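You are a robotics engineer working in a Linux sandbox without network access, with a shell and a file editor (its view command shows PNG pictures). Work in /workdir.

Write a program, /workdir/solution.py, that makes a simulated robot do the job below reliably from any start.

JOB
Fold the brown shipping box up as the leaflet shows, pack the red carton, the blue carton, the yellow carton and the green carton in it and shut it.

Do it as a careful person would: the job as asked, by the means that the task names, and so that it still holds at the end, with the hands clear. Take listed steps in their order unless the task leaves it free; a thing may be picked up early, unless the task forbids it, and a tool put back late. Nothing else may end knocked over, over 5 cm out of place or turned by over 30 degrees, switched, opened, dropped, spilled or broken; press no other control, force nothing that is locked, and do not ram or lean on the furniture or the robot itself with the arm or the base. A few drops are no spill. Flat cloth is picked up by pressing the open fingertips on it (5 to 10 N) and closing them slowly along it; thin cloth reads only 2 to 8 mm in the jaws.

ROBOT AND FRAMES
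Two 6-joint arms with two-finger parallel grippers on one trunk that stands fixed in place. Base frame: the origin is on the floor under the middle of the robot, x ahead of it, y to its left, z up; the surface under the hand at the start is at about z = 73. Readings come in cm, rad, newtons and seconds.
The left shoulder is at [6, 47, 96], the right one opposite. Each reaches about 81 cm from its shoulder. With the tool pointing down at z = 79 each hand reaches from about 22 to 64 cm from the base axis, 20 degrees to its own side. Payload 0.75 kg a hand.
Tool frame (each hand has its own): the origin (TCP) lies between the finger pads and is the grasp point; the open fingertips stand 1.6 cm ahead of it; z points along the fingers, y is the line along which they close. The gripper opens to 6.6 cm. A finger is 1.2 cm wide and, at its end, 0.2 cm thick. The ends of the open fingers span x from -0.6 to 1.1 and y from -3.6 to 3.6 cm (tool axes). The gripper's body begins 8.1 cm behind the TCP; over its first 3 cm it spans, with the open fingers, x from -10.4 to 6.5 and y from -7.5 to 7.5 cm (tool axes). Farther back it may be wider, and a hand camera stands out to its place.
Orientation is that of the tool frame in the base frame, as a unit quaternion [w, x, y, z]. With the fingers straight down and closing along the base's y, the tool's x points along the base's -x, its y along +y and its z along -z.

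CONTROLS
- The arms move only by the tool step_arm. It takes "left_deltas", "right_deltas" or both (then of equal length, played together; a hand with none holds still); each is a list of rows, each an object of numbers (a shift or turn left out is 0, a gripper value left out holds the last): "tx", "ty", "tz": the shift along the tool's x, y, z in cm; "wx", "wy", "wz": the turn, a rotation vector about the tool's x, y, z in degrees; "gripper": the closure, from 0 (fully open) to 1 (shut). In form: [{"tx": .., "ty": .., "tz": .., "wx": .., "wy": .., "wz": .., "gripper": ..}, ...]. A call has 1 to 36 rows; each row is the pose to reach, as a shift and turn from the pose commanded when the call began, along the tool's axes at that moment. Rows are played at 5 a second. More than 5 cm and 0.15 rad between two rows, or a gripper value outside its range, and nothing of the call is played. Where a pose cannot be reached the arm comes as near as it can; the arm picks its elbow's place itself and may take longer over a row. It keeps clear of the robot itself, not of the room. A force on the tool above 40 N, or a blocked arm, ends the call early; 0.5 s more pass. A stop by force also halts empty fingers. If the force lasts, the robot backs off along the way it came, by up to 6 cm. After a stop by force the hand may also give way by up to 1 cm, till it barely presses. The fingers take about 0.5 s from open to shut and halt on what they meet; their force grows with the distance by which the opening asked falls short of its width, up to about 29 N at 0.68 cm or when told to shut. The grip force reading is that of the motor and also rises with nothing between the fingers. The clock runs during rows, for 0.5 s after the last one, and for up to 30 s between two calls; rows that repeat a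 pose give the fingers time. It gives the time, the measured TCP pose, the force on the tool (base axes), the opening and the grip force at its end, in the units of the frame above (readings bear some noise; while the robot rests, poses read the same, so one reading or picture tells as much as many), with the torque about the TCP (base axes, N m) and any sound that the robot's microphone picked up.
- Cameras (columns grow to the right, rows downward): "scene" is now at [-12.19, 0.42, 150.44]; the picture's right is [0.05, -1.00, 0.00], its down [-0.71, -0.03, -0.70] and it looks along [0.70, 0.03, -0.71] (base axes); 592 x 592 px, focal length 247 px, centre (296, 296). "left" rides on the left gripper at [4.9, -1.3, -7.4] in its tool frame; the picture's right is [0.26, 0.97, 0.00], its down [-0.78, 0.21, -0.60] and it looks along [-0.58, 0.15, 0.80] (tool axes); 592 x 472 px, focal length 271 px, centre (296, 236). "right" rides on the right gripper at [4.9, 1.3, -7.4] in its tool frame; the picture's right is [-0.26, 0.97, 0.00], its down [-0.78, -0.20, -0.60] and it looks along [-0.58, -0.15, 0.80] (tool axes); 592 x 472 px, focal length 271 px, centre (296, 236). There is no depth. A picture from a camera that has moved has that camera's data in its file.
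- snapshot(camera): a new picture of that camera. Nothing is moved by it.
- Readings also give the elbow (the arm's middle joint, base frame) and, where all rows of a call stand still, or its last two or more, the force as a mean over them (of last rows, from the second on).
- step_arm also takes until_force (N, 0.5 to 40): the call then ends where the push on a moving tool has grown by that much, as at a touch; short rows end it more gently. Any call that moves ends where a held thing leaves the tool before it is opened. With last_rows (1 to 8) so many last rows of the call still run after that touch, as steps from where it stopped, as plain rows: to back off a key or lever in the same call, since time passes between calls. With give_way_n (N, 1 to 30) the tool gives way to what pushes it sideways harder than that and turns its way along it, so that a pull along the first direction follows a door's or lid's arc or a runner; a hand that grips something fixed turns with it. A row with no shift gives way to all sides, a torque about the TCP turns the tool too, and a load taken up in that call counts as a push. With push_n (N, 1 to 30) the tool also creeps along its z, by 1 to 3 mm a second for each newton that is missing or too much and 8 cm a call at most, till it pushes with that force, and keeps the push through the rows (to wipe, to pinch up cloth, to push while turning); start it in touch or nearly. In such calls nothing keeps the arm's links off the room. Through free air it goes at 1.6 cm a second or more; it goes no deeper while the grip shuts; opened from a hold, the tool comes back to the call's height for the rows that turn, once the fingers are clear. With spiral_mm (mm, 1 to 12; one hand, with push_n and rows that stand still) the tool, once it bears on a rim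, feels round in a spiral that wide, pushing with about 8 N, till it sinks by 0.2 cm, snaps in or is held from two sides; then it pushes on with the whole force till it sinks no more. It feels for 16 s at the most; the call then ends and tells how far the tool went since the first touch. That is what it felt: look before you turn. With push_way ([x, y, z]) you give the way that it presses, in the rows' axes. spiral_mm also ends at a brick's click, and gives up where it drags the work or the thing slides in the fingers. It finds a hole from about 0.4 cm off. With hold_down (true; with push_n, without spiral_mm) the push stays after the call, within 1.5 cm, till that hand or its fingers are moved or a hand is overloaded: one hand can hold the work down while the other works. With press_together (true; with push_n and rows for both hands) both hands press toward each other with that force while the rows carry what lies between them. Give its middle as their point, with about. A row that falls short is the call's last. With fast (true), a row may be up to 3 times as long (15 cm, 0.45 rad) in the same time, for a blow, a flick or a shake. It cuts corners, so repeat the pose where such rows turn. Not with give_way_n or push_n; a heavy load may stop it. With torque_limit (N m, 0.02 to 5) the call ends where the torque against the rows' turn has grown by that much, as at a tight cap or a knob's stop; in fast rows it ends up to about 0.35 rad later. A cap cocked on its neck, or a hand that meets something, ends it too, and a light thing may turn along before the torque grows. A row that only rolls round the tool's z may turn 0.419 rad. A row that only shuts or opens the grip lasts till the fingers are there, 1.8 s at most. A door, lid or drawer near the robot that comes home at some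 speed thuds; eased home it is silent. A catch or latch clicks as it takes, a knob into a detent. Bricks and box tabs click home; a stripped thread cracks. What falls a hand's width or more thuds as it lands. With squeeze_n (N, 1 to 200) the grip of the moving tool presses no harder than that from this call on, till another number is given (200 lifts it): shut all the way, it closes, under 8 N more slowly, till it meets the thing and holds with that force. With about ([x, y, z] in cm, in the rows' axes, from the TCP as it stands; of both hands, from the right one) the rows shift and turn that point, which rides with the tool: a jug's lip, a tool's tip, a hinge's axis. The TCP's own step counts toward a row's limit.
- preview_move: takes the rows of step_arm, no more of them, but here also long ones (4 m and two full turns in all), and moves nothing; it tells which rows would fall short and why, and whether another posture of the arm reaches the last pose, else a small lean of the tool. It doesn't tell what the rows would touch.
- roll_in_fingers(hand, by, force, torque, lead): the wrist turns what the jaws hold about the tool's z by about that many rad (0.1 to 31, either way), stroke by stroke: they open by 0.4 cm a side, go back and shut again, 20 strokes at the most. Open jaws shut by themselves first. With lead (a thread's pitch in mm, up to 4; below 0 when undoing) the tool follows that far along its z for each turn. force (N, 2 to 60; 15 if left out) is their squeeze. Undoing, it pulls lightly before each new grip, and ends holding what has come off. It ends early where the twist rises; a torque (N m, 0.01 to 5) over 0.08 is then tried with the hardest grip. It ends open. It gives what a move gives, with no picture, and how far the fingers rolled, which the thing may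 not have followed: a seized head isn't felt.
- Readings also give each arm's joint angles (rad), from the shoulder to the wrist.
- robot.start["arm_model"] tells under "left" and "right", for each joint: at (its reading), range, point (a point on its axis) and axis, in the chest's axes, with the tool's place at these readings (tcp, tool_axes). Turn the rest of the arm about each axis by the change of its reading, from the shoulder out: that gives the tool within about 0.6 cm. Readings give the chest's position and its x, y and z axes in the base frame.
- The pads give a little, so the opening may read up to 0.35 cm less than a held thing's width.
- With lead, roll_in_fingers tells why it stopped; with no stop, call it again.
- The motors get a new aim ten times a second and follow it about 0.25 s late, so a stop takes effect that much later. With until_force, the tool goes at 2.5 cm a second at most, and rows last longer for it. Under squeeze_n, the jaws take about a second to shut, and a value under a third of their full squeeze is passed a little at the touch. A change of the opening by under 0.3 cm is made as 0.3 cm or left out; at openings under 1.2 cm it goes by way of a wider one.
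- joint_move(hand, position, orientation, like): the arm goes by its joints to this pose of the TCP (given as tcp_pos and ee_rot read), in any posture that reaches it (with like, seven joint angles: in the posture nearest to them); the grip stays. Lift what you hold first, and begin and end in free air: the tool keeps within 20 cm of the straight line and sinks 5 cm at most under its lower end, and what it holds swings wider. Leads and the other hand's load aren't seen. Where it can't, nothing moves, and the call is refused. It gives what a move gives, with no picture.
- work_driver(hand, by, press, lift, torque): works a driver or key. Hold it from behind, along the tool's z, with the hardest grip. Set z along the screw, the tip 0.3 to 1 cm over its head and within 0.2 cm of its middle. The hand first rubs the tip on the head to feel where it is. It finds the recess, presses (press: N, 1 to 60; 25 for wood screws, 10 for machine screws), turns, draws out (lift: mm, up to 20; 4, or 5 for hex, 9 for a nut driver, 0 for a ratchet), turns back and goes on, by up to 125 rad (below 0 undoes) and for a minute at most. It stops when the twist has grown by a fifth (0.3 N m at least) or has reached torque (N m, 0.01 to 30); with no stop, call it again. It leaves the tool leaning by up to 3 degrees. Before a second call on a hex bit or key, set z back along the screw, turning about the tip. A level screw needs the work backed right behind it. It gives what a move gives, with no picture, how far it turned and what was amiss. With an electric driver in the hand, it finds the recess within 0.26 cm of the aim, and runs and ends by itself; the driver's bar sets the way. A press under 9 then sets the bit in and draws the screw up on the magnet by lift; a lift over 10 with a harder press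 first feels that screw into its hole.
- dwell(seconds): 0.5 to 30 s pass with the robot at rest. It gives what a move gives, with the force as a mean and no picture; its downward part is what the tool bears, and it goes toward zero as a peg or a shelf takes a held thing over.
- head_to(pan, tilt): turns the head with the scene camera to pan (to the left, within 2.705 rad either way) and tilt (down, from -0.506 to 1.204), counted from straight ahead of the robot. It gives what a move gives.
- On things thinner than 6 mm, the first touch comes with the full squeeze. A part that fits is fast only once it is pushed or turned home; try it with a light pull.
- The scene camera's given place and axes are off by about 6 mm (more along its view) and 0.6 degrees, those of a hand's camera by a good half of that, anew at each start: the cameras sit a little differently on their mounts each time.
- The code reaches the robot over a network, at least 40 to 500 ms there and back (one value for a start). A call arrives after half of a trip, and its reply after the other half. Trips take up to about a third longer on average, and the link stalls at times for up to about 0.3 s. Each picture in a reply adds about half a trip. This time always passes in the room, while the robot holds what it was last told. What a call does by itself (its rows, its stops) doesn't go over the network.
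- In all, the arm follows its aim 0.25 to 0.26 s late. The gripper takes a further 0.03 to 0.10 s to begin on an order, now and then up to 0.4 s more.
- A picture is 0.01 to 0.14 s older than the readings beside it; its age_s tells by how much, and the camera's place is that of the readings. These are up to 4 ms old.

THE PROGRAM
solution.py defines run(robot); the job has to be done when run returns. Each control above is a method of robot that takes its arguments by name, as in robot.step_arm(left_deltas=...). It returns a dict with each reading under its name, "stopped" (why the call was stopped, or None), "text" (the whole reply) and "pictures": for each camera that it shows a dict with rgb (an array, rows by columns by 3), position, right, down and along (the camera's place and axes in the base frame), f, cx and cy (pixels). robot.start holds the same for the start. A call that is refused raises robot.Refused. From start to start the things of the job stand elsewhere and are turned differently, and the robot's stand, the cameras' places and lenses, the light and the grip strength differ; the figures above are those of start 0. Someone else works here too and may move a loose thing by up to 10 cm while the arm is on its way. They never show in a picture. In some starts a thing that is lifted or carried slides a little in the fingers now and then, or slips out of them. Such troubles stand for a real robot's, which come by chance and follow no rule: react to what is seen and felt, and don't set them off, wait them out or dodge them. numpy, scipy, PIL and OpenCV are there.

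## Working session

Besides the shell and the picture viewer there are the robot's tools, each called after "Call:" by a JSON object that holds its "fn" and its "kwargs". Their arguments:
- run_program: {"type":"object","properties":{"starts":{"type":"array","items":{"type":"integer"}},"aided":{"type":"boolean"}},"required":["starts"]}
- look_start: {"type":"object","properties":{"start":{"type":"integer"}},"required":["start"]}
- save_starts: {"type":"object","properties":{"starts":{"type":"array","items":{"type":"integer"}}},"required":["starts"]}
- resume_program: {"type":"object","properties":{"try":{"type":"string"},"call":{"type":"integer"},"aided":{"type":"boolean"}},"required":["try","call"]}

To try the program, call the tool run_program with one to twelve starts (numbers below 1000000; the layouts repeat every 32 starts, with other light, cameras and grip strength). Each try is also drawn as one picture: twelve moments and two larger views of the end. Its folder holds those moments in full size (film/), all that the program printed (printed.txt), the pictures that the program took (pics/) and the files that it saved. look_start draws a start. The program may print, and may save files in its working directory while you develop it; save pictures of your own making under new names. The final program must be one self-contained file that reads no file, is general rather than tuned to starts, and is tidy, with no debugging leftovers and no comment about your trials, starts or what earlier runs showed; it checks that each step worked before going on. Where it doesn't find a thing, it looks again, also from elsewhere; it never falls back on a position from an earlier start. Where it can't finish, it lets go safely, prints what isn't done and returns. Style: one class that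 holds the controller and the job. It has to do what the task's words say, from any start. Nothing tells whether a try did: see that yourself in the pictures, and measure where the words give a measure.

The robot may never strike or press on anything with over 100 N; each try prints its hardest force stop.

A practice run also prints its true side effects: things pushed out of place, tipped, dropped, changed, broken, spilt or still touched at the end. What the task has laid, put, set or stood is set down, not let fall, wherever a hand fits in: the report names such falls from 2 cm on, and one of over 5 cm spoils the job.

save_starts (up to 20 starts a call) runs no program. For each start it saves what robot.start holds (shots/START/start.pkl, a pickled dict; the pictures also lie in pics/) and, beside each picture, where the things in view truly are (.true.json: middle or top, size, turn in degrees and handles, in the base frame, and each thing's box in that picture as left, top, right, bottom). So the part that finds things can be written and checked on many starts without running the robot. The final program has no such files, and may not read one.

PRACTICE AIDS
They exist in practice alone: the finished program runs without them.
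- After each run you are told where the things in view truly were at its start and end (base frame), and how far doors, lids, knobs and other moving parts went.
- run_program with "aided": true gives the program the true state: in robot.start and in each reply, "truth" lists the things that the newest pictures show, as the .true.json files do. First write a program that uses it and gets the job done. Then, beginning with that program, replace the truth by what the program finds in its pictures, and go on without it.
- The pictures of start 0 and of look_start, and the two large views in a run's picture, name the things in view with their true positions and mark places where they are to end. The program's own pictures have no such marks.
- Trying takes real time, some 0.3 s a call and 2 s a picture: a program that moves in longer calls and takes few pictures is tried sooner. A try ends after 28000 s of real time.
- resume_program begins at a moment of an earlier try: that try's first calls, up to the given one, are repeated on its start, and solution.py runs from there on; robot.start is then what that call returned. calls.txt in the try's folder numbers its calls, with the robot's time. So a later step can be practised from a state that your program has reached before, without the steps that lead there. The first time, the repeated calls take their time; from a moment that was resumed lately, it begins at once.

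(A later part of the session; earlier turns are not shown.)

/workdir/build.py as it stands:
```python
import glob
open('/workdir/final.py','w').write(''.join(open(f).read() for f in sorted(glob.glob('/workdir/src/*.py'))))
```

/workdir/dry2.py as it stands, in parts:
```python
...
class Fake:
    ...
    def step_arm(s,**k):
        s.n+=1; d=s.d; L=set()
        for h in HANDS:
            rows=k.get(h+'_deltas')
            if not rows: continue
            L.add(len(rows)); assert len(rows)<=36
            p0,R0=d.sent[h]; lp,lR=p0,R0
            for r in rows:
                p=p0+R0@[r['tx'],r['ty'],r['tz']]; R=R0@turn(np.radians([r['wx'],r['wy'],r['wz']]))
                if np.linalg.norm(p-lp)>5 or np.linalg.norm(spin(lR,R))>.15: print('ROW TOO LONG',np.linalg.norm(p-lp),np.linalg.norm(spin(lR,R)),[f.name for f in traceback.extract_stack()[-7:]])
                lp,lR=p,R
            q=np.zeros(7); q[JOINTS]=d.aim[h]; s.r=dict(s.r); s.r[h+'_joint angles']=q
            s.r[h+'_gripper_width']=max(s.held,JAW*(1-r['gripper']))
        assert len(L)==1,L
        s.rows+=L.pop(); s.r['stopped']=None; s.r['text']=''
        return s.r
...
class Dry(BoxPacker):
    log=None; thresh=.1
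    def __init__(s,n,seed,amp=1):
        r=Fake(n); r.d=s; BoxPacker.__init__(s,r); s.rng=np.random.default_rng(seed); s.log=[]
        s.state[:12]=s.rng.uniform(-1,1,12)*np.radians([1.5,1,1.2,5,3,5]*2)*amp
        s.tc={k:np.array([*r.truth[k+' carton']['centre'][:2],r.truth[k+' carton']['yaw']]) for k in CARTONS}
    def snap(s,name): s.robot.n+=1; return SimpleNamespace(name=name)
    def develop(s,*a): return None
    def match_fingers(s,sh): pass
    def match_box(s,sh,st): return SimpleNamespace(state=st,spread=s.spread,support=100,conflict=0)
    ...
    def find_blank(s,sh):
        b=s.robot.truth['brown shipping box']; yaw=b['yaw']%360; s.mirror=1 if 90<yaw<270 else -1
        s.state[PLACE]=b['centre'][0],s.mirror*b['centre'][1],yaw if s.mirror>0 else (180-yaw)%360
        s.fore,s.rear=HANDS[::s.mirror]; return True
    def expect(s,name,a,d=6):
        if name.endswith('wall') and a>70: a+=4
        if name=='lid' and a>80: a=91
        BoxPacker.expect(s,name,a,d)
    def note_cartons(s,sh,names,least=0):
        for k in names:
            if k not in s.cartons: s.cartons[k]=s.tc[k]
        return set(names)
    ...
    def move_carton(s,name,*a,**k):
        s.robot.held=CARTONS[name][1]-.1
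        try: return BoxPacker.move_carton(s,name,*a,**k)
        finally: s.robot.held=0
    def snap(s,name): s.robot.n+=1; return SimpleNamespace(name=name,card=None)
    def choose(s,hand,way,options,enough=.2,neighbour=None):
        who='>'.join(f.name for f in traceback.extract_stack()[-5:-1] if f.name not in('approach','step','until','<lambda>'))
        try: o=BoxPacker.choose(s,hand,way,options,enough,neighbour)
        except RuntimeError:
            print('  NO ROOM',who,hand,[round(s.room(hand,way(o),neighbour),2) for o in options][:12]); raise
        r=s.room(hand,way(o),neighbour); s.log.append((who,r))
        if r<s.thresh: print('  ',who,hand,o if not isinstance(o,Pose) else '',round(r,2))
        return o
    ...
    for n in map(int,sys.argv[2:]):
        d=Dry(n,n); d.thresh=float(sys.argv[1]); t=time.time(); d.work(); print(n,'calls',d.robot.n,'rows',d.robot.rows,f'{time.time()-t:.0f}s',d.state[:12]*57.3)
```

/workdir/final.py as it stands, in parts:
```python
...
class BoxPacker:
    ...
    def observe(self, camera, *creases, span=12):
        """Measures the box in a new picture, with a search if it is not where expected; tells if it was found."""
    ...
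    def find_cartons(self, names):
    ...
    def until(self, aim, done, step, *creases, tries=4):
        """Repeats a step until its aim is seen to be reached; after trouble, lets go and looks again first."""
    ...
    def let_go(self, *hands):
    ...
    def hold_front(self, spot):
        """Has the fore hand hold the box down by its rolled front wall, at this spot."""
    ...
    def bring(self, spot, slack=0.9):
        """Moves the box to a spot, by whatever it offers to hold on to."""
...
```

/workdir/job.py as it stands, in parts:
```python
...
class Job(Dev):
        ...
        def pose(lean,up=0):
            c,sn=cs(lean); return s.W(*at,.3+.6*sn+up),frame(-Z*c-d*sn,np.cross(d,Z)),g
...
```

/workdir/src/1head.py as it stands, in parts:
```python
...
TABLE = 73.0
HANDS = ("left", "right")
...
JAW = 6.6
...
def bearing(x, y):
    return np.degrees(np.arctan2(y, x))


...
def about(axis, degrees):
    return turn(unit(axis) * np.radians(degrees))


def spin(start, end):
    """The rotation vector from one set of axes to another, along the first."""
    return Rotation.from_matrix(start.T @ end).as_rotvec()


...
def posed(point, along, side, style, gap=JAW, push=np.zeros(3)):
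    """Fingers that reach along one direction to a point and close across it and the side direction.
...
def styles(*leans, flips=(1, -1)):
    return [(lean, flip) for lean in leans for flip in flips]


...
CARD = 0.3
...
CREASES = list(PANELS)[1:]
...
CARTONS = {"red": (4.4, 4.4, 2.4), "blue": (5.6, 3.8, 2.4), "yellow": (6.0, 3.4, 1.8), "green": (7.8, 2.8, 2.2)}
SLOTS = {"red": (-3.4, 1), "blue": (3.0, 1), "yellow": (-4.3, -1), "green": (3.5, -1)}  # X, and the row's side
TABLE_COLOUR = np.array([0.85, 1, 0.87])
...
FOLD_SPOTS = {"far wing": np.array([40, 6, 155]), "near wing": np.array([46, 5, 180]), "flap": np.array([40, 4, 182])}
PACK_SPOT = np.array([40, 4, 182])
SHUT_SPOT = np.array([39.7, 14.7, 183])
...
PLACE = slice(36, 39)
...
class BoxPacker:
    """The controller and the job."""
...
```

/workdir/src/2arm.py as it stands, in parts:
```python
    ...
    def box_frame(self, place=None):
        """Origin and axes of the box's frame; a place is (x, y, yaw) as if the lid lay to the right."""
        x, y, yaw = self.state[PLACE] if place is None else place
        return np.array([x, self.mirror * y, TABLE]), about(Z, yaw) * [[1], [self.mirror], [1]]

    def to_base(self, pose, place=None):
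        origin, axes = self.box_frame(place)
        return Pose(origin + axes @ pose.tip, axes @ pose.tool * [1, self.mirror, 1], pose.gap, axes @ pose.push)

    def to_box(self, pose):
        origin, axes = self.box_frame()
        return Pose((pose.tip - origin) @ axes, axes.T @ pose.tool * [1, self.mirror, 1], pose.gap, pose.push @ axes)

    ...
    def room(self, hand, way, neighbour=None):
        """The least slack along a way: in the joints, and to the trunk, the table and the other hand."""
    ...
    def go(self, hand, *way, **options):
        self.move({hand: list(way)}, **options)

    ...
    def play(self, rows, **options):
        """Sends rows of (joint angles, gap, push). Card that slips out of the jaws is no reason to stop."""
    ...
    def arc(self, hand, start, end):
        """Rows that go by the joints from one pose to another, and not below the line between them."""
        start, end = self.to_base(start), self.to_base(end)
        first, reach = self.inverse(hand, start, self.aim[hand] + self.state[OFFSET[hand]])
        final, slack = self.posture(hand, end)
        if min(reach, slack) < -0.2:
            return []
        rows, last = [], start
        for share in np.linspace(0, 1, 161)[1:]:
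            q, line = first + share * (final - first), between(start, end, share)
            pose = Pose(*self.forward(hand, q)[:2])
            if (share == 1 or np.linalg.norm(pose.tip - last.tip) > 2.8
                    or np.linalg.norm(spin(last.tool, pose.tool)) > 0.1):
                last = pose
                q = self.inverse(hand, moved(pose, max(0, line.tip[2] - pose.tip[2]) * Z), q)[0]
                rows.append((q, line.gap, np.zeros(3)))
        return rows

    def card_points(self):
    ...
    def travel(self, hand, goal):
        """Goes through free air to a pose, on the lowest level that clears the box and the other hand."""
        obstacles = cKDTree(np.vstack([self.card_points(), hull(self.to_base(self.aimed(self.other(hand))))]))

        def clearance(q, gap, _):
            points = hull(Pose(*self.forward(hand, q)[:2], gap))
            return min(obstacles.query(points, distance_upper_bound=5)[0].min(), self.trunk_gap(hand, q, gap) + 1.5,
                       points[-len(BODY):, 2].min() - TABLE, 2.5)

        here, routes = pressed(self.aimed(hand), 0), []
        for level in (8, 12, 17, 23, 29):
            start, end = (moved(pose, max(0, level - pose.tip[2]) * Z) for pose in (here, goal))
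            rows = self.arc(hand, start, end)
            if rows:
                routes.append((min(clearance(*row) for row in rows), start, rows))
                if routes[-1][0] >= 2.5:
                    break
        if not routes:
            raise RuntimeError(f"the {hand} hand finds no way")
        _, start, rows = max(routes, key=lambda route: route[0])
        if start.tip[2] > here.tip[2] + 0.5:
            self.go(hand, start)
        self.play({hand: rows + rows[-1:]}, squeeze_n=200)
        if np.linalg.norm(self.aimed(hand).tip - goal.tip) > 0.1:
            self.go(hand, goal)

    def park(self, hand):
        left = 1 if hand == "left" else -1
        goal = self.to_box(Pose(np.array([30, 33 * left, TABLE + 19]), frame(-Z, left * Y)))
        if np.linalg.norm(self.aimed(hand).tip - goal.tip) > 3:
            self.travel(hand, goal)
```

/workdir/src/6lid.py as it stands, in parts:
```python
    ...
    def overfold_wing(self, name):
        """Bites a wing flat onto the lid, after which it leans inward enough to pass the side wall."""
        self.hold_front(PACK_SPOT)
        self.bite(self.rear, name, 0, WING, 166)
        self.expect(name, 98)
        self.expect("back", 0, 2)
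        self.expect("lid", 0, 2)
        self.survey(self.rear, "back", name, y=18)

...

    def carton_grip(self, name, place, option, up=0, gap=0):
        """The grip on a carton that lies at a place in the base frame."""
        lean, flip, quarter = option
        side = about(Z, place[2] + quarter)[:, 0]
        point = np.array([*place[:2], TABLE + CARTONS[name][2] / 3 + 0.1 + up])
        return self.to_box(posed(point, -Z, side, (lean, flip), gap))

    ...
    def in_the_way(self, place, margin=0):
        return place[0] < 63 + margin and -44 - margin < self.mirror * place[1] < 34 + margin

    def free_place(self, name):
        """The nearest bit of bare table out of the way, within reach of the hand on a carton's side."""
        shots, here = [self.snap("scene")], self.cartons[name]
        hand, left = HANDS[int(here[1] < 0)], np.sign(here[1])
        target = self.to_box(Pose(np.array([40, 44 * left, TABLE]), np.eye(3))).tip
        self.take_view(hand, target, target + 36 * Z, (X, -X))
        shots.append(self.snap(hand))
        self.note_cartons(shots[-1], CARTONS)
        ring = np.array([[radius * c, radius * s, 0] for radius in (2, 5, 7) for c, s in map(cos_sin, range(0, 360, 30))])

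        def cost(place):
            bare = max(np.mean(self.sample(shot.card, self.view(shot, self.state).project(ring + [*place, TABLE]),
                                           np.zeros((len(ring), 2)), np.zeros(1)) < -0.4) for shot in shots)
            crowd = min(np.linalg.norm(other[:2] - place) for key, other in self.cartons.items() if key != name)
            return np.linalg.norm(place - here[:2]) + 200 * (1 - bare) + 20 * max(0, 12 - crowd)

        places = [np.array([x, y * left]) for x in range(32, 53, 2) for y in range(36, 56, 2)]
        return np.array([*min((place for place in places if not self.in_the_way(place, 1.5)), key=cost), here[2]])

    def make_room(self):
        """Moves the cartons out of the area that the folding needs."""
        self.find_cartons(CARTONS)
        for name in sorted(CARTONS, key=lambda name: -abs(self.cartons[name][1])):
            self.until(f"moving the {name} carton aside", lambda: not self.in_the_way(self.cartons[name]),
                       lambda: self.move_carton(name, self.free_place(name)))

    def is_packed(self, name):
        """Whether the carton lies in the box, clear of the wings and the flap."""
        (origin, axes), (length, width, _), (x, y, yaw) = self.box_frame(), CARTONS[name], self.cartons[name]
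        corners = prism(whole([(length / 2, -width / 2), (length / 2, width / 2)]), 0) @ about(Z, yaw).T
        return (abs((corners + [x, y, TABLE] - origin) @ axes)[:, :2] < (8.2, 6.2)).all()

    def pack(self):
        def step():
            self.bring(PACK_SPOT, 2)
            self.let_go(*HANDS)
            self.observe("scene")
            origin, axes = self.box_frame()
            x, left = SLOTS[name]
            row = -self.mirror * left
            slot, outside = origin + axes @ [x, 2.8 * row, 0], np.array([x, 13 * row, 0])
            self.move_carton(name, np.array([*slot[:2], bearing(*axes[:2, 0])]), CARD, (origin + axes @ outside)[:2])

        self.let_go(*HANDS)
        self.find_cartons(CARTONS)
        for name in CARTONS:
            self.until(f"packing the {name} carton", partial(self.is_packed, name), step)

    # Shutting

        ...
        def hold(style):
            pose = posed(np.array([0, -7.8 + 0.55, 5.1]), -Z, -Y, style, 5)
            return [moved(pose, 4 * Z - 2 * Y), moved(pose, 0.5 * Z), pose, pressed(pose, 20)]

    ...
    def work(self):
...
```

```bash
cd /workdir && export OMP_NUM_THREADS=1 OPENBLAS_NUM_THREADS=1 && (python3 dry2.py 0.08 $(seq 1 16) > /tmp/d1.txt 2>&1 & python3 dry2.py 0.08 $(seq 17 31) > /tmp/d2.txt 2>&1; wait); cat /tmp/d1.txt /tmp/d2.txt | cut -c1-200 | head -150
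```

```text
The box is folded, packed and shut.
1 calls 577 rows 4605 39s [ 0.04  0.9  -0.85  4.49 -1.13 -0.77  0.98 -0.18  0.12 -4.72  1.52  0.38]
  NO ROOM move_carton>move_carton left [np.float64(-13.67), np.float64(-13.67), np.float64(-13.41), np.float64(-13.41), np.float64(-9.83), np.float64(-9.83), np.float64(-4.72), np.float64(-4.72), np.f
moving the blue carton aside: the left hand has no room
  NO ROOM move_carton>move_carton left [np.float64(-13.67), np.float64(-13.67), np.float64(-13.41), np.float64(-13.41), np.float64(-9.83), np.float64(-9.83), np.float64(-4.72), np.float64(-4.72), np.f
moving the blue carton aside: the left hand has no room
  NO ROOM move_carton>move_carton left [np.float64(-13.67), np.float64(-13.67), np.float64(-13.41), np.float64(-13.41), np.float64(-9.83), np.float64(-9.83), np.float64(-4.72), np.float64(-4.72), np.f
moving the blue carton aside: the left hand has no room
  NO ROOM move_carton>move_carton left [np.float64(-13.67), np.float64(-13.67), np.float64(-13.41), np.float64(-13.41), np.float64(-9.83), np.float64(-9.83), np.float64(-4.72), np.float64(-4.72), np.f
moving the blue carton aside: the left hand has no room
Stopped, as moving the blue carton aside did not succeed. Not done: making room, raising the side walls, folding the ears in, rolling the front wall, folding the wings and the flap, packing the carton
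2 calls 79 rows 838 16s [-0.72 -0.4   0.75 -4.08  0.6   2.29 -0.94 -0.89 -0.54  1.57  0.37 -3.5 ]
ROW TOO LONG 1.8459497354392882 0.15589052825971061 ['<module>', 'work', 'calibrate', 'take_view', 'travel', 'play', 'step_arm']
The box is folded, packed and shut.
3 calls 590 rows 4621 40s [-1.24 -0.53  0.72  0.82 -2.44 -0.67 -0.06 -0.68  0.56 -3.86 -0.65  0.17]
The box is folded, packed and shut.
4 calls 595 rows 4756 42s [ 1.33  0.02  1.14 -4.19  0.64 -1.24  0.91 -0.65  0.89  0.44  2.41 -0.23]
ROW TOO LONG 2.281610275561519 0.16865031840166556 ['<module>', 'work', 'calibrate', 'take_view', 'travel', 'play', 'step_arm']
The box is folded, packed and shut.
5 calls 595 rows 4745 39s [ 0.92  0.62  0.04 -2.14 -2.68 -1.17 -0.27 -0.91 -1.08  4.99  0.91 -2.66]
ROW TOO LONG 2.1524991856912754 0.17116172715338324 ['<module>', 'work', 'calibrate', 'take_view', 'travel', 'play', 'step_arm']
The box is folded, packed and shut.
6 calls 593 rows 4706 37s [ 0.11 -0.31 -0.31 -1.26  2.92  1.33  0.52 -0.34  0.43 -3.77 -2.69  3.5 ]
The box is folded, packed and shut.
7 calls 578 rows 4745 36s [ 0.38  0.79  0.66 -2.75 -1.2   3.74 -1.48  0.64  0.71 -0.32 -1.18 -2.22]
The box is folded, packed and shut.
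8 calls 576 rows 4611 31s [-0.52  0.97 -0.44  2.89  2.22 -1.09 -0.19 -0.25 -0.94 -0.21 -1.55 -2.43]
The box is folded, packed and shut.
9 calls 596 rows 4764 25s [ 1.11 -0.43  0.25  2.78  1.3   4.15  1.08  0.84 -1.14 -0.63 -0.09 -4.35]
ROW TOO LONG 2.206110613888316 0.16750812342366375 ['<module>', 'work', 'calibrate', 'take_view', 'travel', 'play', 'step_arm']
The box is folded, packed and shut.
10 calls 596 rows 4800 32s [ 1.37 -0.58  0.79 -3.51  0.08 -3.64  0.57  0.68 -0.18  4.57  1.95 -1.62]
ROW TOO LONG 2.0693345026036147 0.15171390966602777 ['<module>', 'work', 'calibrate', 'take_view', 'travel', 'play', 'step_arm']
moving the green carton aside: the right hand cannot reach that far
moving the green carton aside: the right hand cannot reach that far
moving the green carton aside: the right hand cannot reach that far
moving the green carton aside: the right hand cannot reach that far
Stopped, as moving the green carton aside did not succeed. Not done: making room, raising the side walls, folding the ears in, rolling the front wall, folding the wings and the flap, packing the carto
11 calls 111 rows 889 8s [-1.11 -0.    0.24 -4.71 -2.11  4.28 -1.29 -0.74  1.08  1.22 -0.79  0.11]
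ROW TOO LONG 2.3033679404581133 0.1531229347796748 ['<module>', 'work', 'calibrate', 'take_view', 'travel', 'play', 'step_arm']
The box is folded, packed and shut.
12 calls 610 rows 4955 31s [-0.75  0.89 -0.75 -3.21 -0.9  -2.69  0.51 -0.77  0.95  3.58 -2.98  0.41]
   <module>>work>calibrate>take_view right  0.02
The box is folded, packed and shut.
13 calls 592 rows 4699 25s [ 1.09  0.71  0.75 -2.39 -2.54  4.46  0.34 -0.99  0.99  4.85 -1.28  3.14]
The box is folded, packed and shut.
14 calls 579 rows 4688 23s [ 0.99 -0.28  0.49  3.6   0.85  0.48  0.79  0.43 -0.08  0.72  1.48 -4.36]
The box is folded, packed and shut.
15 calls 575 rows 4567 33s [ 0.58  0.63 -0.37 -4.55  0.43 -3.54  0.66 -0.31 -0.1   4.76  1.69  3.44]
The box is folded, packed and shut.
16 calls 593 rows 4733 37s [ 0.2  -0.14 -0.97 -1.52  0.73 -4.78  1.12  0.71 -1.09  3.02 -1.89  1.96]
The box is folded, packed and shut.
17 calls 579 rows 4733 31s [ 1.04 -0.68  0.14 -1.32 -1.71 -1.14 -0.22  0.22  0.57 -4.85 -1.48  1.04]
moving the yellow carton aside: the right hand cannot reach that far
moving the yellow carton aside: the right hand cannot reach that far
moving the yellow carton aside: the right hand cannot reach that far
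moving the yellow carton aside: the right hand cannot reach that far
Stopped, as moving the yellow carton aside did not succeed. Not done: making room, raising the side walls, folding the ears in, rolling the front wall, folding the wings and the flap, packing the cart
18 calls 98 rows 1025 9s [-0.3   0.43 -0.53 -4.17  2.82  0.64  0.43  0.15 -0.06 -3.78 -1.12  2.36]
The box is folded, packed and shut.
19 calls 561 rows 4584 41s [-0.24  0.85 -0.54 -4.4  -1.14  2.18  0.84  0.08 -0.45  4.16  2.57 -0.63]
The box is folded, packed and shut.
20 calls 593 rows 4722 45s [-0.66 -0.08 -0.91  0.23 -0.55 -4.28 -1.2   0.97  0.47 -0.51  0.84 -2.3 ]
The box is folded, packed and shut.
21 calls 626 rows 4983 41s [ 0.84  0.21  0.5  -4.11  0.78  4.81 -0.23 -0.78  1.1   1.76 -1.82  1.72]
ROW TOO LONG 1.9814139842433762 0.15670715687304754 ['<module>', 'work', 'calibrate', 'take_view', 'travel', 'play', 'step_arm']
The box is folded, packed and shut.
22 calls 543 rows 4393 31s [-0.4  -0.6  -0.99  1.53 -0.24  4.88  1.05  0.67 -1.08  0.55  0.64 -4.5 ]
The box is folded, packed and shut.
23 calls 582 rows 4714 33s [ 0.58  0.28 -0.89 -3.86  0.92  3.53 -0.89 -0.56  0.52 -0.29 -0.51 -1.51]
The box is folded, packed and shut.
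24 calls 576 rows 4582 23s [-0.51 -0.19  0.18  0.06  0.39  0.7   1.12 -0.83  0.58  3.2   1.27 -0.9 ]
ROW TOO LONG 0.7351071022180707 0.15127895578730832 ['<module>', 'work', 'calibrate', 'take_view', 'travel', 'play', 'step_arm']
The box is folded, packed and shut.
25 calls 579 rows 4762 28s [-1.02 -1.   -0.68 -1.32 -2.99 -3.07  1.47  0.57 -0.91 -2.74  1.6   4.17]
  NO ROOM move_carton>move_carton right [np.float64(-1.42), np.float64(-1.42), np.float64(-0.74), np.float64(-0.74), np.float64(-1.13), np.float64(-1.13), np.float64(-1.07), np.float64(-1.07), np.floa
moving the green carton aside: the right hand has no room
  NO ROOM move_carton>move_carton right [np.float64(-1.42), np.float64(-1.42), np.float64(-0.74), np.float64(-0.74), np.float64(-1.13), np.float64(-1.13), np.float64(-1.07), np.float64(-1.07), np.floa
moving the green carton aside: the right hand has no room
  NO ROOM move_carton>move_carton right [np.float64(-1.42), np.float64(-1.42), np.float64(-0.74), np.float64(-0.74), np.float64(-1.13), np.float64(-1.13), np.float64(-1.07), np.float64(-1.07), np.floa
moving the green carton aside: the right hand has no room
  NO ROOM move_carton>move_carton right [np.float64(-1.42), np.float64(-1.42), np.float64(-0.74), np.float64(-0.74), np.float64(-1.13), np.float64(-1.13), np.float64(-1.07), np.float64(-1.07), np.floa
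moving the green carton aside: the right hand has no room
Stopped, as moving the green carton aside did not succeed. Not done: making room, raising the side walls, folding the ears in, rolling the front wall, folding the wings and the flap, packing the carto
26 calls 80 rows 811 8s [-0.03 -0.53 -1.04  2.13  1.88  0.48  0.4  -0.66  0.13 -3.24  0.04 -1.58]
The box is folded, packed and shut.
27 calls 561 rows 4542 38s [ 0.59 -0.37 -0.91 -1.76  2.59  2.9  -1.47 -0.6  -0.5   4.43 -0.58 -3.18]
ROW TOO LONG 1.839335587874159 0.15727644654973794 ['<module>', 'work', 'calibrate', 'take_view', 'travel', 'play', 'step_arm']
The box is folded, packed and shut.
28 calls 609 rows 4815 37s [ 1.06  0.77  0.64 -4.68 -2.7  -1.71  1.13  0.9   0.08  2.85 -1.02  3.18]
The box is folded, packed and shut.
29 calls 613 rows 4865 31s [-1.35  0.01  0.05 -2.35 -2.22 -4.79 -0.32 -0.24 -1.14 -2.62  1.73  1.18]
  NO ROOM move_carton>move_carton left [np.float64(-21.24), np.float64(-21.24), np.float64(-21.15), np.float64(-21.15), np.float64(-20.61), np.float64(-20.61), np.float64(-20.7), np.float64(-20.7), np
packing the red carton: the left hand has no room
  NO ROOM move_carton>move_carton left [np.float64(-21.24), np.float64(-21.24), np.float64(-21.15), np.float64(-21.15), np.float64(-20.61), np.float64(-20.61), np.float64(-20.7), np.float64(-20.7), np
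packing the red carton: the left hand has no room
  NO ROOM move_carton>move_carton left [np.float64(-21.24), np.float64(-21.24), np.float64(-21.15), np.float64(-21.15), np.float64(-20.61), np.float64(-20.61), np.float64(-20.7), np.float64(-20.7), np
packing the red carton: the left hand has no room
  NO ROOM move_carton>move_carton left [np.float64(-21.24), np.float64(-21.24), np.float64(-21.15), np.float64(-21.15), np.float64(-20.61), np.float64(-20.61), np.float64(-20.7), np.float64(-20.7), np
packing the red carton: the left hand has no room
Stopped, as packing the red carton did not succeed. Not done: packing the cartons, shutting the lid.
30 calls 448 rows 3679 32s [-0.79 -0.14 -0.98  0.93  1.7   3.68 -0.52 -0.78 -0.24  0.92 -1.5   1.44]
moving the yellow carton aside: the right hand cannot reach that far
moving the yellow carton aside: the right hand cannot reach that far
moving the yellow carton aside: the right hand cannot reach that far
moving the yellow carton aside: the right hand cannot reach that far
Stopped, as moving the yellow carton aside did not succeed. Not done: making room, raising the side walls, folding the ears in, rolling the front wall, folding the wings and the flap, packing the cart
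31 calls 96 rows 926 9s [ 1.21 -0.86  0.41 -0.27  1.06 -4.6  -1.35 -0.65  1.15 -1.98  0.54  4.84]
```

```bash
cd /workdir && python3 - <<'E'
import json,numpy as np
for n in range(32):
    T={t['name']:t for t in json.load(open(f'shots/{n}/pics/000_scene.true.json'))['things']}
    b=T['brown shipping box']; o=f"{n:2d} box {b['centre'][0]:.0f},{b['centre'][1]:3.0f},{b['yaw']%360:.0f} |"
    for k in('red','blue','yellow','green'):
        t=T[k+' carton']; x,y,_=t['centre']; o+=f" {k[0]} {x:.0f},{y:3.0f},{t['yaw']%180:3.0f} d{np.hypot(x-6,abs(y)-47):.0f} |"
    print(o,[k for k in T if 'box' not in k and 'carton' not in k])
E
```

```text
 0 box 43,  3,161 | r 51, 34, 56 d47 | b 41, 43,110 d35 | y 38,-35,110 d34 | g 62,-41,106 d56 | []
 1 box 35,  9,185 | r 23, 42, 20 d18 | b 35, 41,138 d30 | y 32,-32,  8 d30 | g 54,-36, 92 d49 | []
 2 box 41, -0,175 | r 40, 38,145 d35 | b 63, 22, 85 d62 | y 52,-37,  4 d47 | g 49,-51,116 d43 | []
 3 box 44, 10,146 | r 28, 26, 93 d31 | b 34, 35, 59 d30 | y 31,-33,157 d29 | g 53,-14, 34 d58 | []
 4 box 42, 16,162 | r 66, 36, 97 d61 | b 62, 49, 56 d57 | y 62,-26,141 d59 | g 41,-24, 76 d42 | []
 5 box 40, 16,150 | r 44, 42,179 d39 | b 29, 42, 89 d23 | y 39,-36,158 d35 | g 57,-18,138 d59 | []
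 6 box 44, 11,141 | r 47, 39, 17 d41 | b 38, 49, 55 d32 | y 40,-25,135 d40 | g 56,-23, 81 d56 | []
 7 box 46, -8,27 | r 32, 29,134 d31 | b 35, 39, 98 d30 | y 39,-38,  9 d34 | g 68,-29,176 d65 | []
 8 box 42, -3,345 | r 30, 25,  6 d33 | b 33, 43, 74 d28 | y 57,-26, 88 d55 | g 53,-39,166 d48 | []
 9 box 39, 16,164 | r 34, 46,113 d28 | b 58, 37,  1 d53 | y 33,-22, 72 d37 | g 56,-32, 90 d53 | []
10 box 42, 11,146 | r 34, 39,138 d30 | b 53, 45, 37 d47 | y 55,-26, 74 d53 | g 46,-21,  4 d48 | []
11 box 40, 11,197 | r 26, 35,143 d23 | b 34, 38, 83 d30 | y 36,-36,166 d32 | g 29,-20,  8 d35 | []
12 box 43, 13,345 | r 32, 42,124 d26 | b 53, 50,154 d47 | y 33,-25, 22 d35 | g 48,-13, 48 d54 | []
13 box 40, -1,149 | r 37, 34, 39 d34 | b 46, 38,155 d40 | y 61,-25, 51 d59 | g 48,-41,155 d42 | []
14 box 46, -1,196 | r 38, 36, 62 d34 | b 47, 40,139 d42 | y 35,-36, 77 d31 | g 51,-40,153 d46 | []
15 box 47, -0,180 | r 29, 30,159 d29 | b 34, 22, 91 d38 | y 26,-23,130 d31 | g 28,-50, 88 d23 | []
16 box 38, -1,170 | r 46, 25, 57 d45 | b 56, 28, 15 d53 | y 31,-38, 26 d26 | g 34,-49, 51 d28 | []
17 box 45,  1,198 | r 33, 41,139 d28 | b 51, 37,105 d46 | y 34,-24, 76 d36 | g 52,-39,  8 d47 | []
18 box 43,  4,187 | r 40, 41,152 d34 | b 66, 40, 91 d60 | y 38,-38,172 d33 | g 60,-34, 32 d55 | []
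19 box 44,  5,177 | r 42, 36, 32 d38 | b 65, 25,109 d63 | y 44,-30,152 d42 | g 40,-38,171 d35 | []
20 box 43,  4,151 | r 40, 30, 46 d38 | b 59, 36, 15 d54 | y 42,-37,133 d37 | g 54,-32, 10 d50 | []
21 box 35, -6,165 | r 29, 27, 61 d31 | b 52, 30,115 d49 | y 49,-41, 11 d44 | g 59,-33,119 d55 | []
22 box 42,  2,182 | r 42, 44,  2 d36 | b 46, 33, 22 d43 | y 68,-30, 48 d64 | g 41,-41,134 d35 | []
23 box 48, 16,167 | r 43, 45,150 d37 | b 57, 42,112 d52 | y 45,-27, 78 d44 | g 64,-24,155 d62 | []
24 box 45,  8,168 | r 40, 33,179 d37 | b 30, 40,108 d25 | y 45,-33,139 d42 | g 36,-32, 16 d34 | []
25 box 33,-10,193 | r 28, 37,128 d24 | b 40, 17, 78 d46 | y 27,-48,104 d21 | g 53,-44, 17 d47 | []
26 box 44, 15,163 | r 48, 41,  8 d43 | b 39, 41,  8 d33 | y 38,-25, 31 d39 | g 61,-22,105 d60 | []
27 box 42,  5,187 | r 28, 32, 52 d27 | b 65, 33,144 d60 | y 49,-34,137 d45 | g 45,-47,151 d39 | []
28 box 34, 13,173 | r 59, 28, 82 d56 | b 39, 38, 64 d34 | y 24,-29, 74 d25 | g 54,-22,164 d54 | []
29 box 38, 22,206 | r 54, 53,162 d49 | b 36, 47,155 d30 | y 32,-15,139 d41 | g 31,-32,112 d29 | []
30 box 39,  5,195 | r 72, 24,126 d70 | b 52, 38,136 d46 | y 37,-33, 55 d34 | g 48,-48,130 d42 | []
31 box 48, -3,193 | r 38, 39, 83 d32 | b 55, 28,164 d52 | y 36,-31,159 d34 | g 69,-36, 80 d64 | []
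```

View /workdir/start0/pics/000_scene.png

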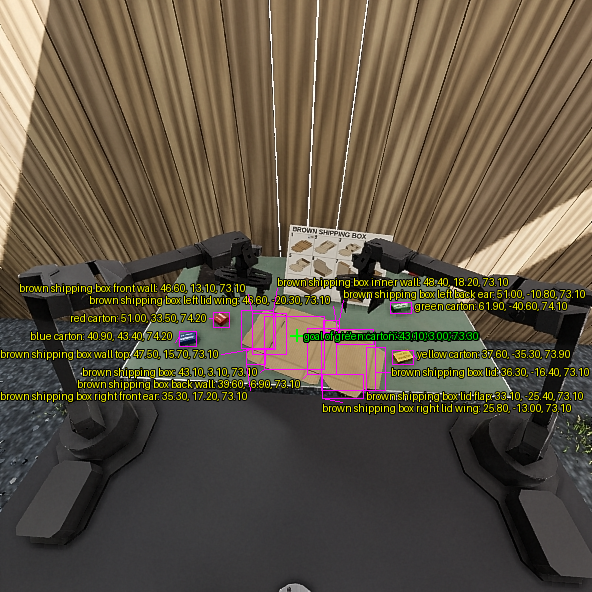

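```bash
cd /workdir && python3 - <<'E'
import re
s=open('src/6lid.py').read()
a=s.index('    def carton_grip'); b=s.index('    def free_place')
s=s[:a]+'''    def carton_grip(self, hold, place, up=0, gap=0):
        """The grip on a carton at (x, y, yaw) in the base frame; hold is (turn from its long side, lean, flip)."""
        side = about(Z, place[2] + hold[0])[:, 0]
        return self.to_box(posed(np.array([*place[:2], TABLE + 0.7 + up]), -Z, side, hold[1:], gap))

    def move_carton(self, name, goal, yaws, holds, floor=0):
        """Carries a carton as low as the card allows to (x, y) in the base frame and sets it down at one of the yaws."""
        (length, width, _), before = CARTONS[name], self.cartons[name]
        hand, card = HANDS[int(before[1] < 0)], self.card_points() - TABLE * Z

        def height(place):
            return card[np.linalg.norm(card[:, :2] - place[:2], axis=1) < length / 2 + 4, 2].max(initial=2.4) + 0.8

        def way(option):
            (hold, yaw), start = option, self.cartons[name]
            end = np.array([*goal, start[2] + (yaw - start[2] + 180) % 360 - 180])
            at, gap = partial(self.carton_grip, hold), JAW if hold[0] else width + 2.2
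            release = width + 0.9 if floor else gap
            return [at(start, 9, gap), at(start, 0, gap), at(start),
                    *(at(place, height(place)) for place in np.linspace(start, end, 3 + int(abs(end - start)[:2].sum() / 4))),
                    at(end, floor - 0.1), at(end, floor - 0.1, release), at(end, 9, release)]

        options = [(hold, yaw) for hold in holds for yaw in yaws]
        self.travel(hand, way(self.choose(hand, way, options, 0.15))[0])
        if not self.note_cartons(self.snap(hand), [name], 0.75) or np.linalg.norm((self.cartons[name] - before)[:2]) > 4:
            self.park(hand)
            return self.find_cartons([name])
        poses = way(self.choose(hand, way, options, 0.15))
        self.travel(hand, poses[0])
        self.go(hand, poses[1])
        self.go(hand, poses[2], squeeze_n=16)
        for stretch in (poses[3:4], poses[4:-3], poses[-3:-2]):
            if self.width(hand) > width - 0.6:
                self.go(hand, *stretch, step=1.6)
        if self.width(hand) > width - 0.6:
            self.go(hand, poses[-2], squeeze_n=200)
            self.go(hand, poses[-1])
            if self.note_cartons(self.snap(hand), [name], 0.6):
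                return self.park(hand)
        self.let_go(hand)
        self.find_cartons([name])

    def is_aside(self, place, margin=0):
        """Whether a place is out of the area that the folding needs, and in easy reach."""
        x, y = place[:2]
        return not -38 - margin < self.mirror * y < 31 + margin and np.hypot(x - 6, abs(y) - 47) < 52 - margin

'''+s[b:]
s=s.replace('''        places = [np.array([x, y * left]) for x in range(32, 53, 2) for y in range(36, 56, 2)]
        return np.array([*min((place for place in places if not self.in_the_way(place, 1.5)), key=cost), here[2]])
''','''        places = [np.array([x, y * left]) for x in range(32, 53, 2) for y in range(34, 56, 2)]
        return min((place for place in places if self.is_aside(place, 3)), key=cost)
''')
a=s.index('    def make_room'); b=s.index('    def is_packed')
s=s[:a]+'''    def make_room(self):
        def step():
            length, width, _ = CARTONS[name]
            turns = (0, 90, 18, -18, 72, 108) if length == width else (0, 18, -18, 32, -32) + (90,) * (length < 6)
            holds = [(turn, *style) for turn in turns for style in styles(0, 14, -14, 26, -26, 36, -36, 45, -45)]
            self.move_carton(name, self.free_place(name), self.cartons[name][2] + np.array([0, 50, -50]), holds)

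        self.find_cartons(CARTONS)
        for name in sorted(CARTONS, key=lambda name: -abs(self.cartons[name][1])):
            self.until(f"moving the {name} carton aside", lambda: self.is_aside(self.cartons[name]), step)

'''+s[b:]
a=s.index('    def pack('); b=s.index('    # Shutting')
s=s[:a]+'''    def pack(self):
        def step():
            self.observe("scene")
            self.bring(PACK_SPOT, 2)
            self.let_go(*HANDS)
            (origin, axes), (length, width, _), (x, y) = self.box_frame(), CARTONS[name], SLOTS[name]
            holds = [(turn, *style) for style in styles(0, 12, -12, 24, -24) for turn in (0, 90)[:1 + (length == width)]]
            yaws = bearing(*axes[:2, 0]) + np.arange(0, 360, 90 if length == width else 180)
            self.move_carton(name, (origin + axes @ [x, -self.mirror * y, 0])[:2], yaws, holds, CARD)

        self.bring(PACK_SPOT)
        self.let_go(*HANDS)
        self.find_cartons(CARTONS)
        for name in CARTONS:
            self.until(f"packing the {name} carton", partial(self.is_packed, name), step)

'''+s[b:]
s=s.replace('self.hold_front(PACK_SPOT)','self.hold_front(SWEEP_SPOT)')
open('src/6lid.py','w').write(s)
s=open('src/1head.py').read()
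s=s.replace('''SLOTS = {"red": (-3.4, 1), "blue": (3.0, 1), "yellow": (-4.3, -1), "green": (3.5, -1)}  # X, and the row's side''',
'''SLOTS = {"red": (-3.4, 2.6), "blue": (3, 2.8), "yellow": (-4.3, -2.9), "green": (3.5, -3)}  # nearer, to the left''')
s=s.replace('PACK_SPOT = np.array([40, 4, 182])','SWEEP_SPOT = np.array([40, 4, 182])\nPACK_SPOT = np.array([37.5, 0.5, 180])')
open('src/1head.py','w').write(s)
s=open('src/2arm.py').read()
s=s.replace('self.play({hand: rows + rows[-1:]}, squeeze_n=200)','self.play({hand: rows + rows[-1:]}, squeeze_n=200, fast=True)')
s=s.replace('''np.linalg.norm(pose.tip - last.tip) > 2.8
                    or np.linalg.norm(spin(last.tool, pose.tool)) > 0.1):''','''np.linalg.norm(pose.tip - last.tip) > 3.5
                    or np.linalg.norm(spin(last.tool, pose.tool)) > 0.14):''')
open('src/2arm.py','w').write(s)
s=open('dry2.py').read()
s=s.replace("if np.linalg.norm(p-lp)>5 or np.linalg.norm(spin(lR,R))>.15:","if max(np.linalg.norm(p-lp)/5,np.linalg.norm(spin(lR,R))/.15)>(3 if k.get('fast') else 1):")
s=s.replace('''        try: return BoxPacker.move_carton(s,name,*a,**k)
''','''        try: s.now=name; return BoxPacker.move_carton(s,name,*a,**k)
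''')
s=s.replace('''        r=s.room(hand,way(o),neighbour); s.log''','''        if 'move_carton' in who:
            s.goal=s.to_base(way(o)[-1]).tip[:2].tolist()+[o[1]]; s.looks=getattr(s,'looks',0)+1
            if s.looks%2==0 and s.cartonly: print('    ',s.now,s.cartons[s.now],'->',np.array(s.goal),o[0],round(s.room(hand,way(o)),2),options.index(o))
        r=s.room(hand,way(o),neighbour); s.log''')
s=s.replace('''        for k in names:
''','''        if len(names)==1 and getattr(s,'looks',1)%2==0: s.cartons[s.now]=np.array(s.goal)
        for k in names:
''').replace("log=None;","log=None; cartonly=False;")
s=s.replace("d.thresh=float(sys.argv[1]); t=time.time(); d.work();","""d.thresh=float(sys.argv[1]); t=time.time()
        if d.thresh<0:
            d.cartonly=True; d.find_blank(None); d.let_go(*HANDS)
            try:
                d.make_room(); d.state[PLACE]=PACK_SPOT
                for k in CREASES: d.expect(k,0 if k in('back','lid') else 88)
                d.pack()
            except RuntimeError as e: print('FAIL',e)
        else: d.work()
        pass;""")
open('dry2.py','w').write(s)
E
python3 build.py; export OMP_NUM_THREADS=1 OPENBLAS_NUM_THREADS=1 && (python3 dry2.py -1 $(seq 0 15) > /tmp/d1.txt 2>&1 & python3 dry2.py -1 $(seq 16 31) > /tmp/d2.txt 2>&1; wait); cat /tmp/d1.txt /tmp/d2.txt | cut -c1-130 | awk '/calls|FAIL|NO ROOM|cannot|Error|TOO/ || $NF>14 || $(NF-1)<0.15' | head -120
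```

```text
0 calls 86 rows 444 4s [ 0.41 -0.46 -1.1  -4.84  1.88  4.13  0.32  0.46  0.1   4.35  1.9  -4.97]
     red [  23.3   41.7 -160. ] -> [ 40.9   3.1 270. ] (0, -12, 1) 0.17 33
1 calls 87 rows 481 6s [ 0.04  0.9  -0.85  4.49 -1.13 -0.77  0.98 -0.18  0.12 -4.72  1.52  0.38]
     blue [62.9 21.7 85. ] -> [52. 34. 85.] (32, 26, 1) 0.16 180
2 calls 87 rows 448 15s [-0.72 -0.4   0.75 -4.08  0.6   2.29 -0.94 -0.89 -0.54  1.57  0.37 -3.5 ]
     green [ 53.1 -13.5  34. ] -> [ 52. -42.  34.] (0, -14, -1) 0.27 15
3 calls 101 rows 525 4s [-1.24 -0.53  0.72  0.82 -2.44 -0.67 -0.06 -0.68  0.56 -3.86 -0.65  0.17]
     red [66.5 36.  97. ] -> [52. 36. 97.] (90, 14, -1) 0.16 63
     yellow [ 61.6 -26.4 -39. ] -> [ 52. -42. -39.] (0, -26, 1) 0.17 24
4 calls 116 rows 590 8s [ 1.33  0.02  1.14 -4.19  0.64 -1.24  0.91 -0.65  0.89  0.44  2.41 -0.23]
     green [ 57.2 -17.5 138. ] -> [ 52. -42. 138.] (18, 14, -1) 0.16 63
5 calls 86 rows 495 6s [ 0.92  0.62  0.04 -2.14 -2.68 -1.17 -0.27 -0.91 -1.08  4.99  0.91 -2.66]
6 calls 87 rows 494 3s [ 0.11 -0.31 -0.31 -1.26  2.92  1.33  0.52 -0.34  0.43 -3.77 -2.69  3.5 ]
     green [ 68.1 -29.  176. ] -> [ 52. -34. 176.] (0, 26, -1) 0.17 21
7 calls 87 rows 503 4s [ 0.38  0.79  0.66 -2.75 -1.2   3.74 -1.48  0.64  0.71 -0.32 -1.18 -2.22]
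8 calls 86 rows 452 5s [-0.52  0.97 -0.44  2.89  2.22 -1.09 -0.19 -0.25 -0.94 -0.21 -1.55 -2.43]
9 calls 101 rows 489 6s [ 1.11 -0.43  0.25  2.78  1.3   4.15  1.08  0.84 -1.14 -0.63 -0.09 -4.35]
10 calls 86 rows 462 4s [ 1.37 -0.58  0.79 -3.51  0.08 -3.64  0.57  0.68 -0.18  4.57  1.95 -1.62]
11 calls 86 rows 458 4s [-1.11 -0.    0.24 -4.71 -2.11  4.28 -1.29 -0.74  1.08  1.22 -0.79  0.11]
12 calls 87 rows 501 7s [-0.75  0.89 -0.75 -3.21 -0.9  -2.69  0.51 -0.77  0.95  3.58 -2.98  0.41]
13 calls 71 rows 384 6s [ 1.09  0.71  0.75 -2.39 -2.54  4.46  0.34 -0.99  0.99  4.85 -1.28  3.14]
14 calls 71 rows 343 4s [ 0.99 -0.28  0.49  3.6   0.85  0.48  0.79  0.43 -0.08  0.72  1.48 -4.36]
15 calls 102 rows 500 6s [ 0.58  0.63 -0.37 -4.55  0.43 -3.54  0.66 -0.31 -0.1   4.76  1.69  3.44]
16 calls 89 rows 456 4s [ 0.2  -0.14 -0.97 -1.52  0.73 -4.78  1.12  0.71 -1.09  3.02 -1.89  1.96]
17 calls 71 rows 411 3s [ 1.04 -0.68  0.14 -1.32 -1.71 -1.14 -0.22  0.22  0.57 -4.85 -1.48  1.04]
     blue [65.8 40.5 91. ] -> [52. 40. 91.] (32, 26, 1) 0.2 180
18 calls 86 rows 486 11s [-0.3   0.43 -0.53 -4.17  2.82  0.64  0.43  0.15 -0.06 -3.78 -1.12  2.36]
     blue [ 65.3  25.1 -71. ] -> [ 52.  44. -71.] (18, -26, 1) 0.19 78
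19 calls 86 rows 499 10s [-0.24  0.85 -0.54 -4.4  -1.14  2.18  0.84  0.08 -0.45  4.16  2.57 -0.63]
20 calls 118 rows 573 6s [-0.66 -0.08 -0.91  0.23 -0.55 -4.28 -1.2   0.97  0.47 -0.51  0.84 -2.3 ]
21 calls 102 rows 564 4s [ 0.84  0.21  0.5  -4.11  0.78  4.81 -0.23 -0.78  1.1   1.76 -1.82  1.72]
     yellow [  67.9  -30.  -132. ] -> [  52.  -46. -132.] (0, 36, 1) 0.19 30
22 calls 71 rows 386 6s [-0.4  -0.6  -0.99  1.53 -0.24  4.88  1.05  0.67 -1.08  0.55  0.64 -4.5 ]
     green [ 63.7 -24.3 155. ] -> [ 52. -52. 155.] (0, 36, 1) 0.17 30
23 calls 87 rows 494 5s [ 0.58  0.28 -0.89 -3.86  0.92  3.53 -0.89 -0.56  0.52 -0.29 -0.51 -1.51]
24 calls 86 rows 439 3s [-0.51 -0.19  0.18  0.06  0.39  0.7   1.12 -0.83  0.58  3.2   1.27 -0.9 ]
25 calls 72 rows 381 2s [-1.02 -1.   -0.68 -1.32 -2.99 -3.07  1.47  0.57 -0.91 -2.74  1.6   4.17]
     green [ 60.6 -22.4 -75. ] -> [ 52. -42. -75.] (-32, 26, 1) 0.2 234
26 calls 86 rows 451 16s [-0.03 -0.53 -1.04  2.13  1.88  0.48  0.4  -0.66  0.13 -3.24  0.04 -1.58]
27 calls 86 rows 471 6s [ 0.59 -0.37 -0.91 -1.76  2.59  2.9  -1.47 -0.6  -0.5   4.43 -0.58 -3.18]
     yellow [  24.3  -29.4 -106. ] -> [  32.  -42. -106.] (0, -26, 1) 0.21 24
28 calls 101 rows 515 7s [ 1.06  0.77  0.64 -4.68 -2.7  -1.71  1.13  0.9   0.08  2.85 -1.02  3.18]
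29 calls 87 rows 502 6s [-1.35  0.01  0.05 -2.35 -2.22 -4.79 -0.32 -0.24 -1.14 -2.62  1.73  1.18]
     red [ 71.9  24.1 126. ] -> [ 52.  50. 126.] (18, 45, -1) 0.09 153
30 calls 86 rows 484 38s [-0.79 -0.14 -0.98  0.93  1.7   3.68 -0.52 -0.78 -0.24  0.92 -1.5   1.44]
     green [  69.   -36.5 -100. ] -> [  52.  -42. -100.] (-32, 36, -1) 0.16 249
31 calls 102 rows 552 29s [ 1.21 -0.86  0.41 -0.27  1.06 -4.6  -1.35 -0.65  1.15 -1.98  0.54  4.84]
```

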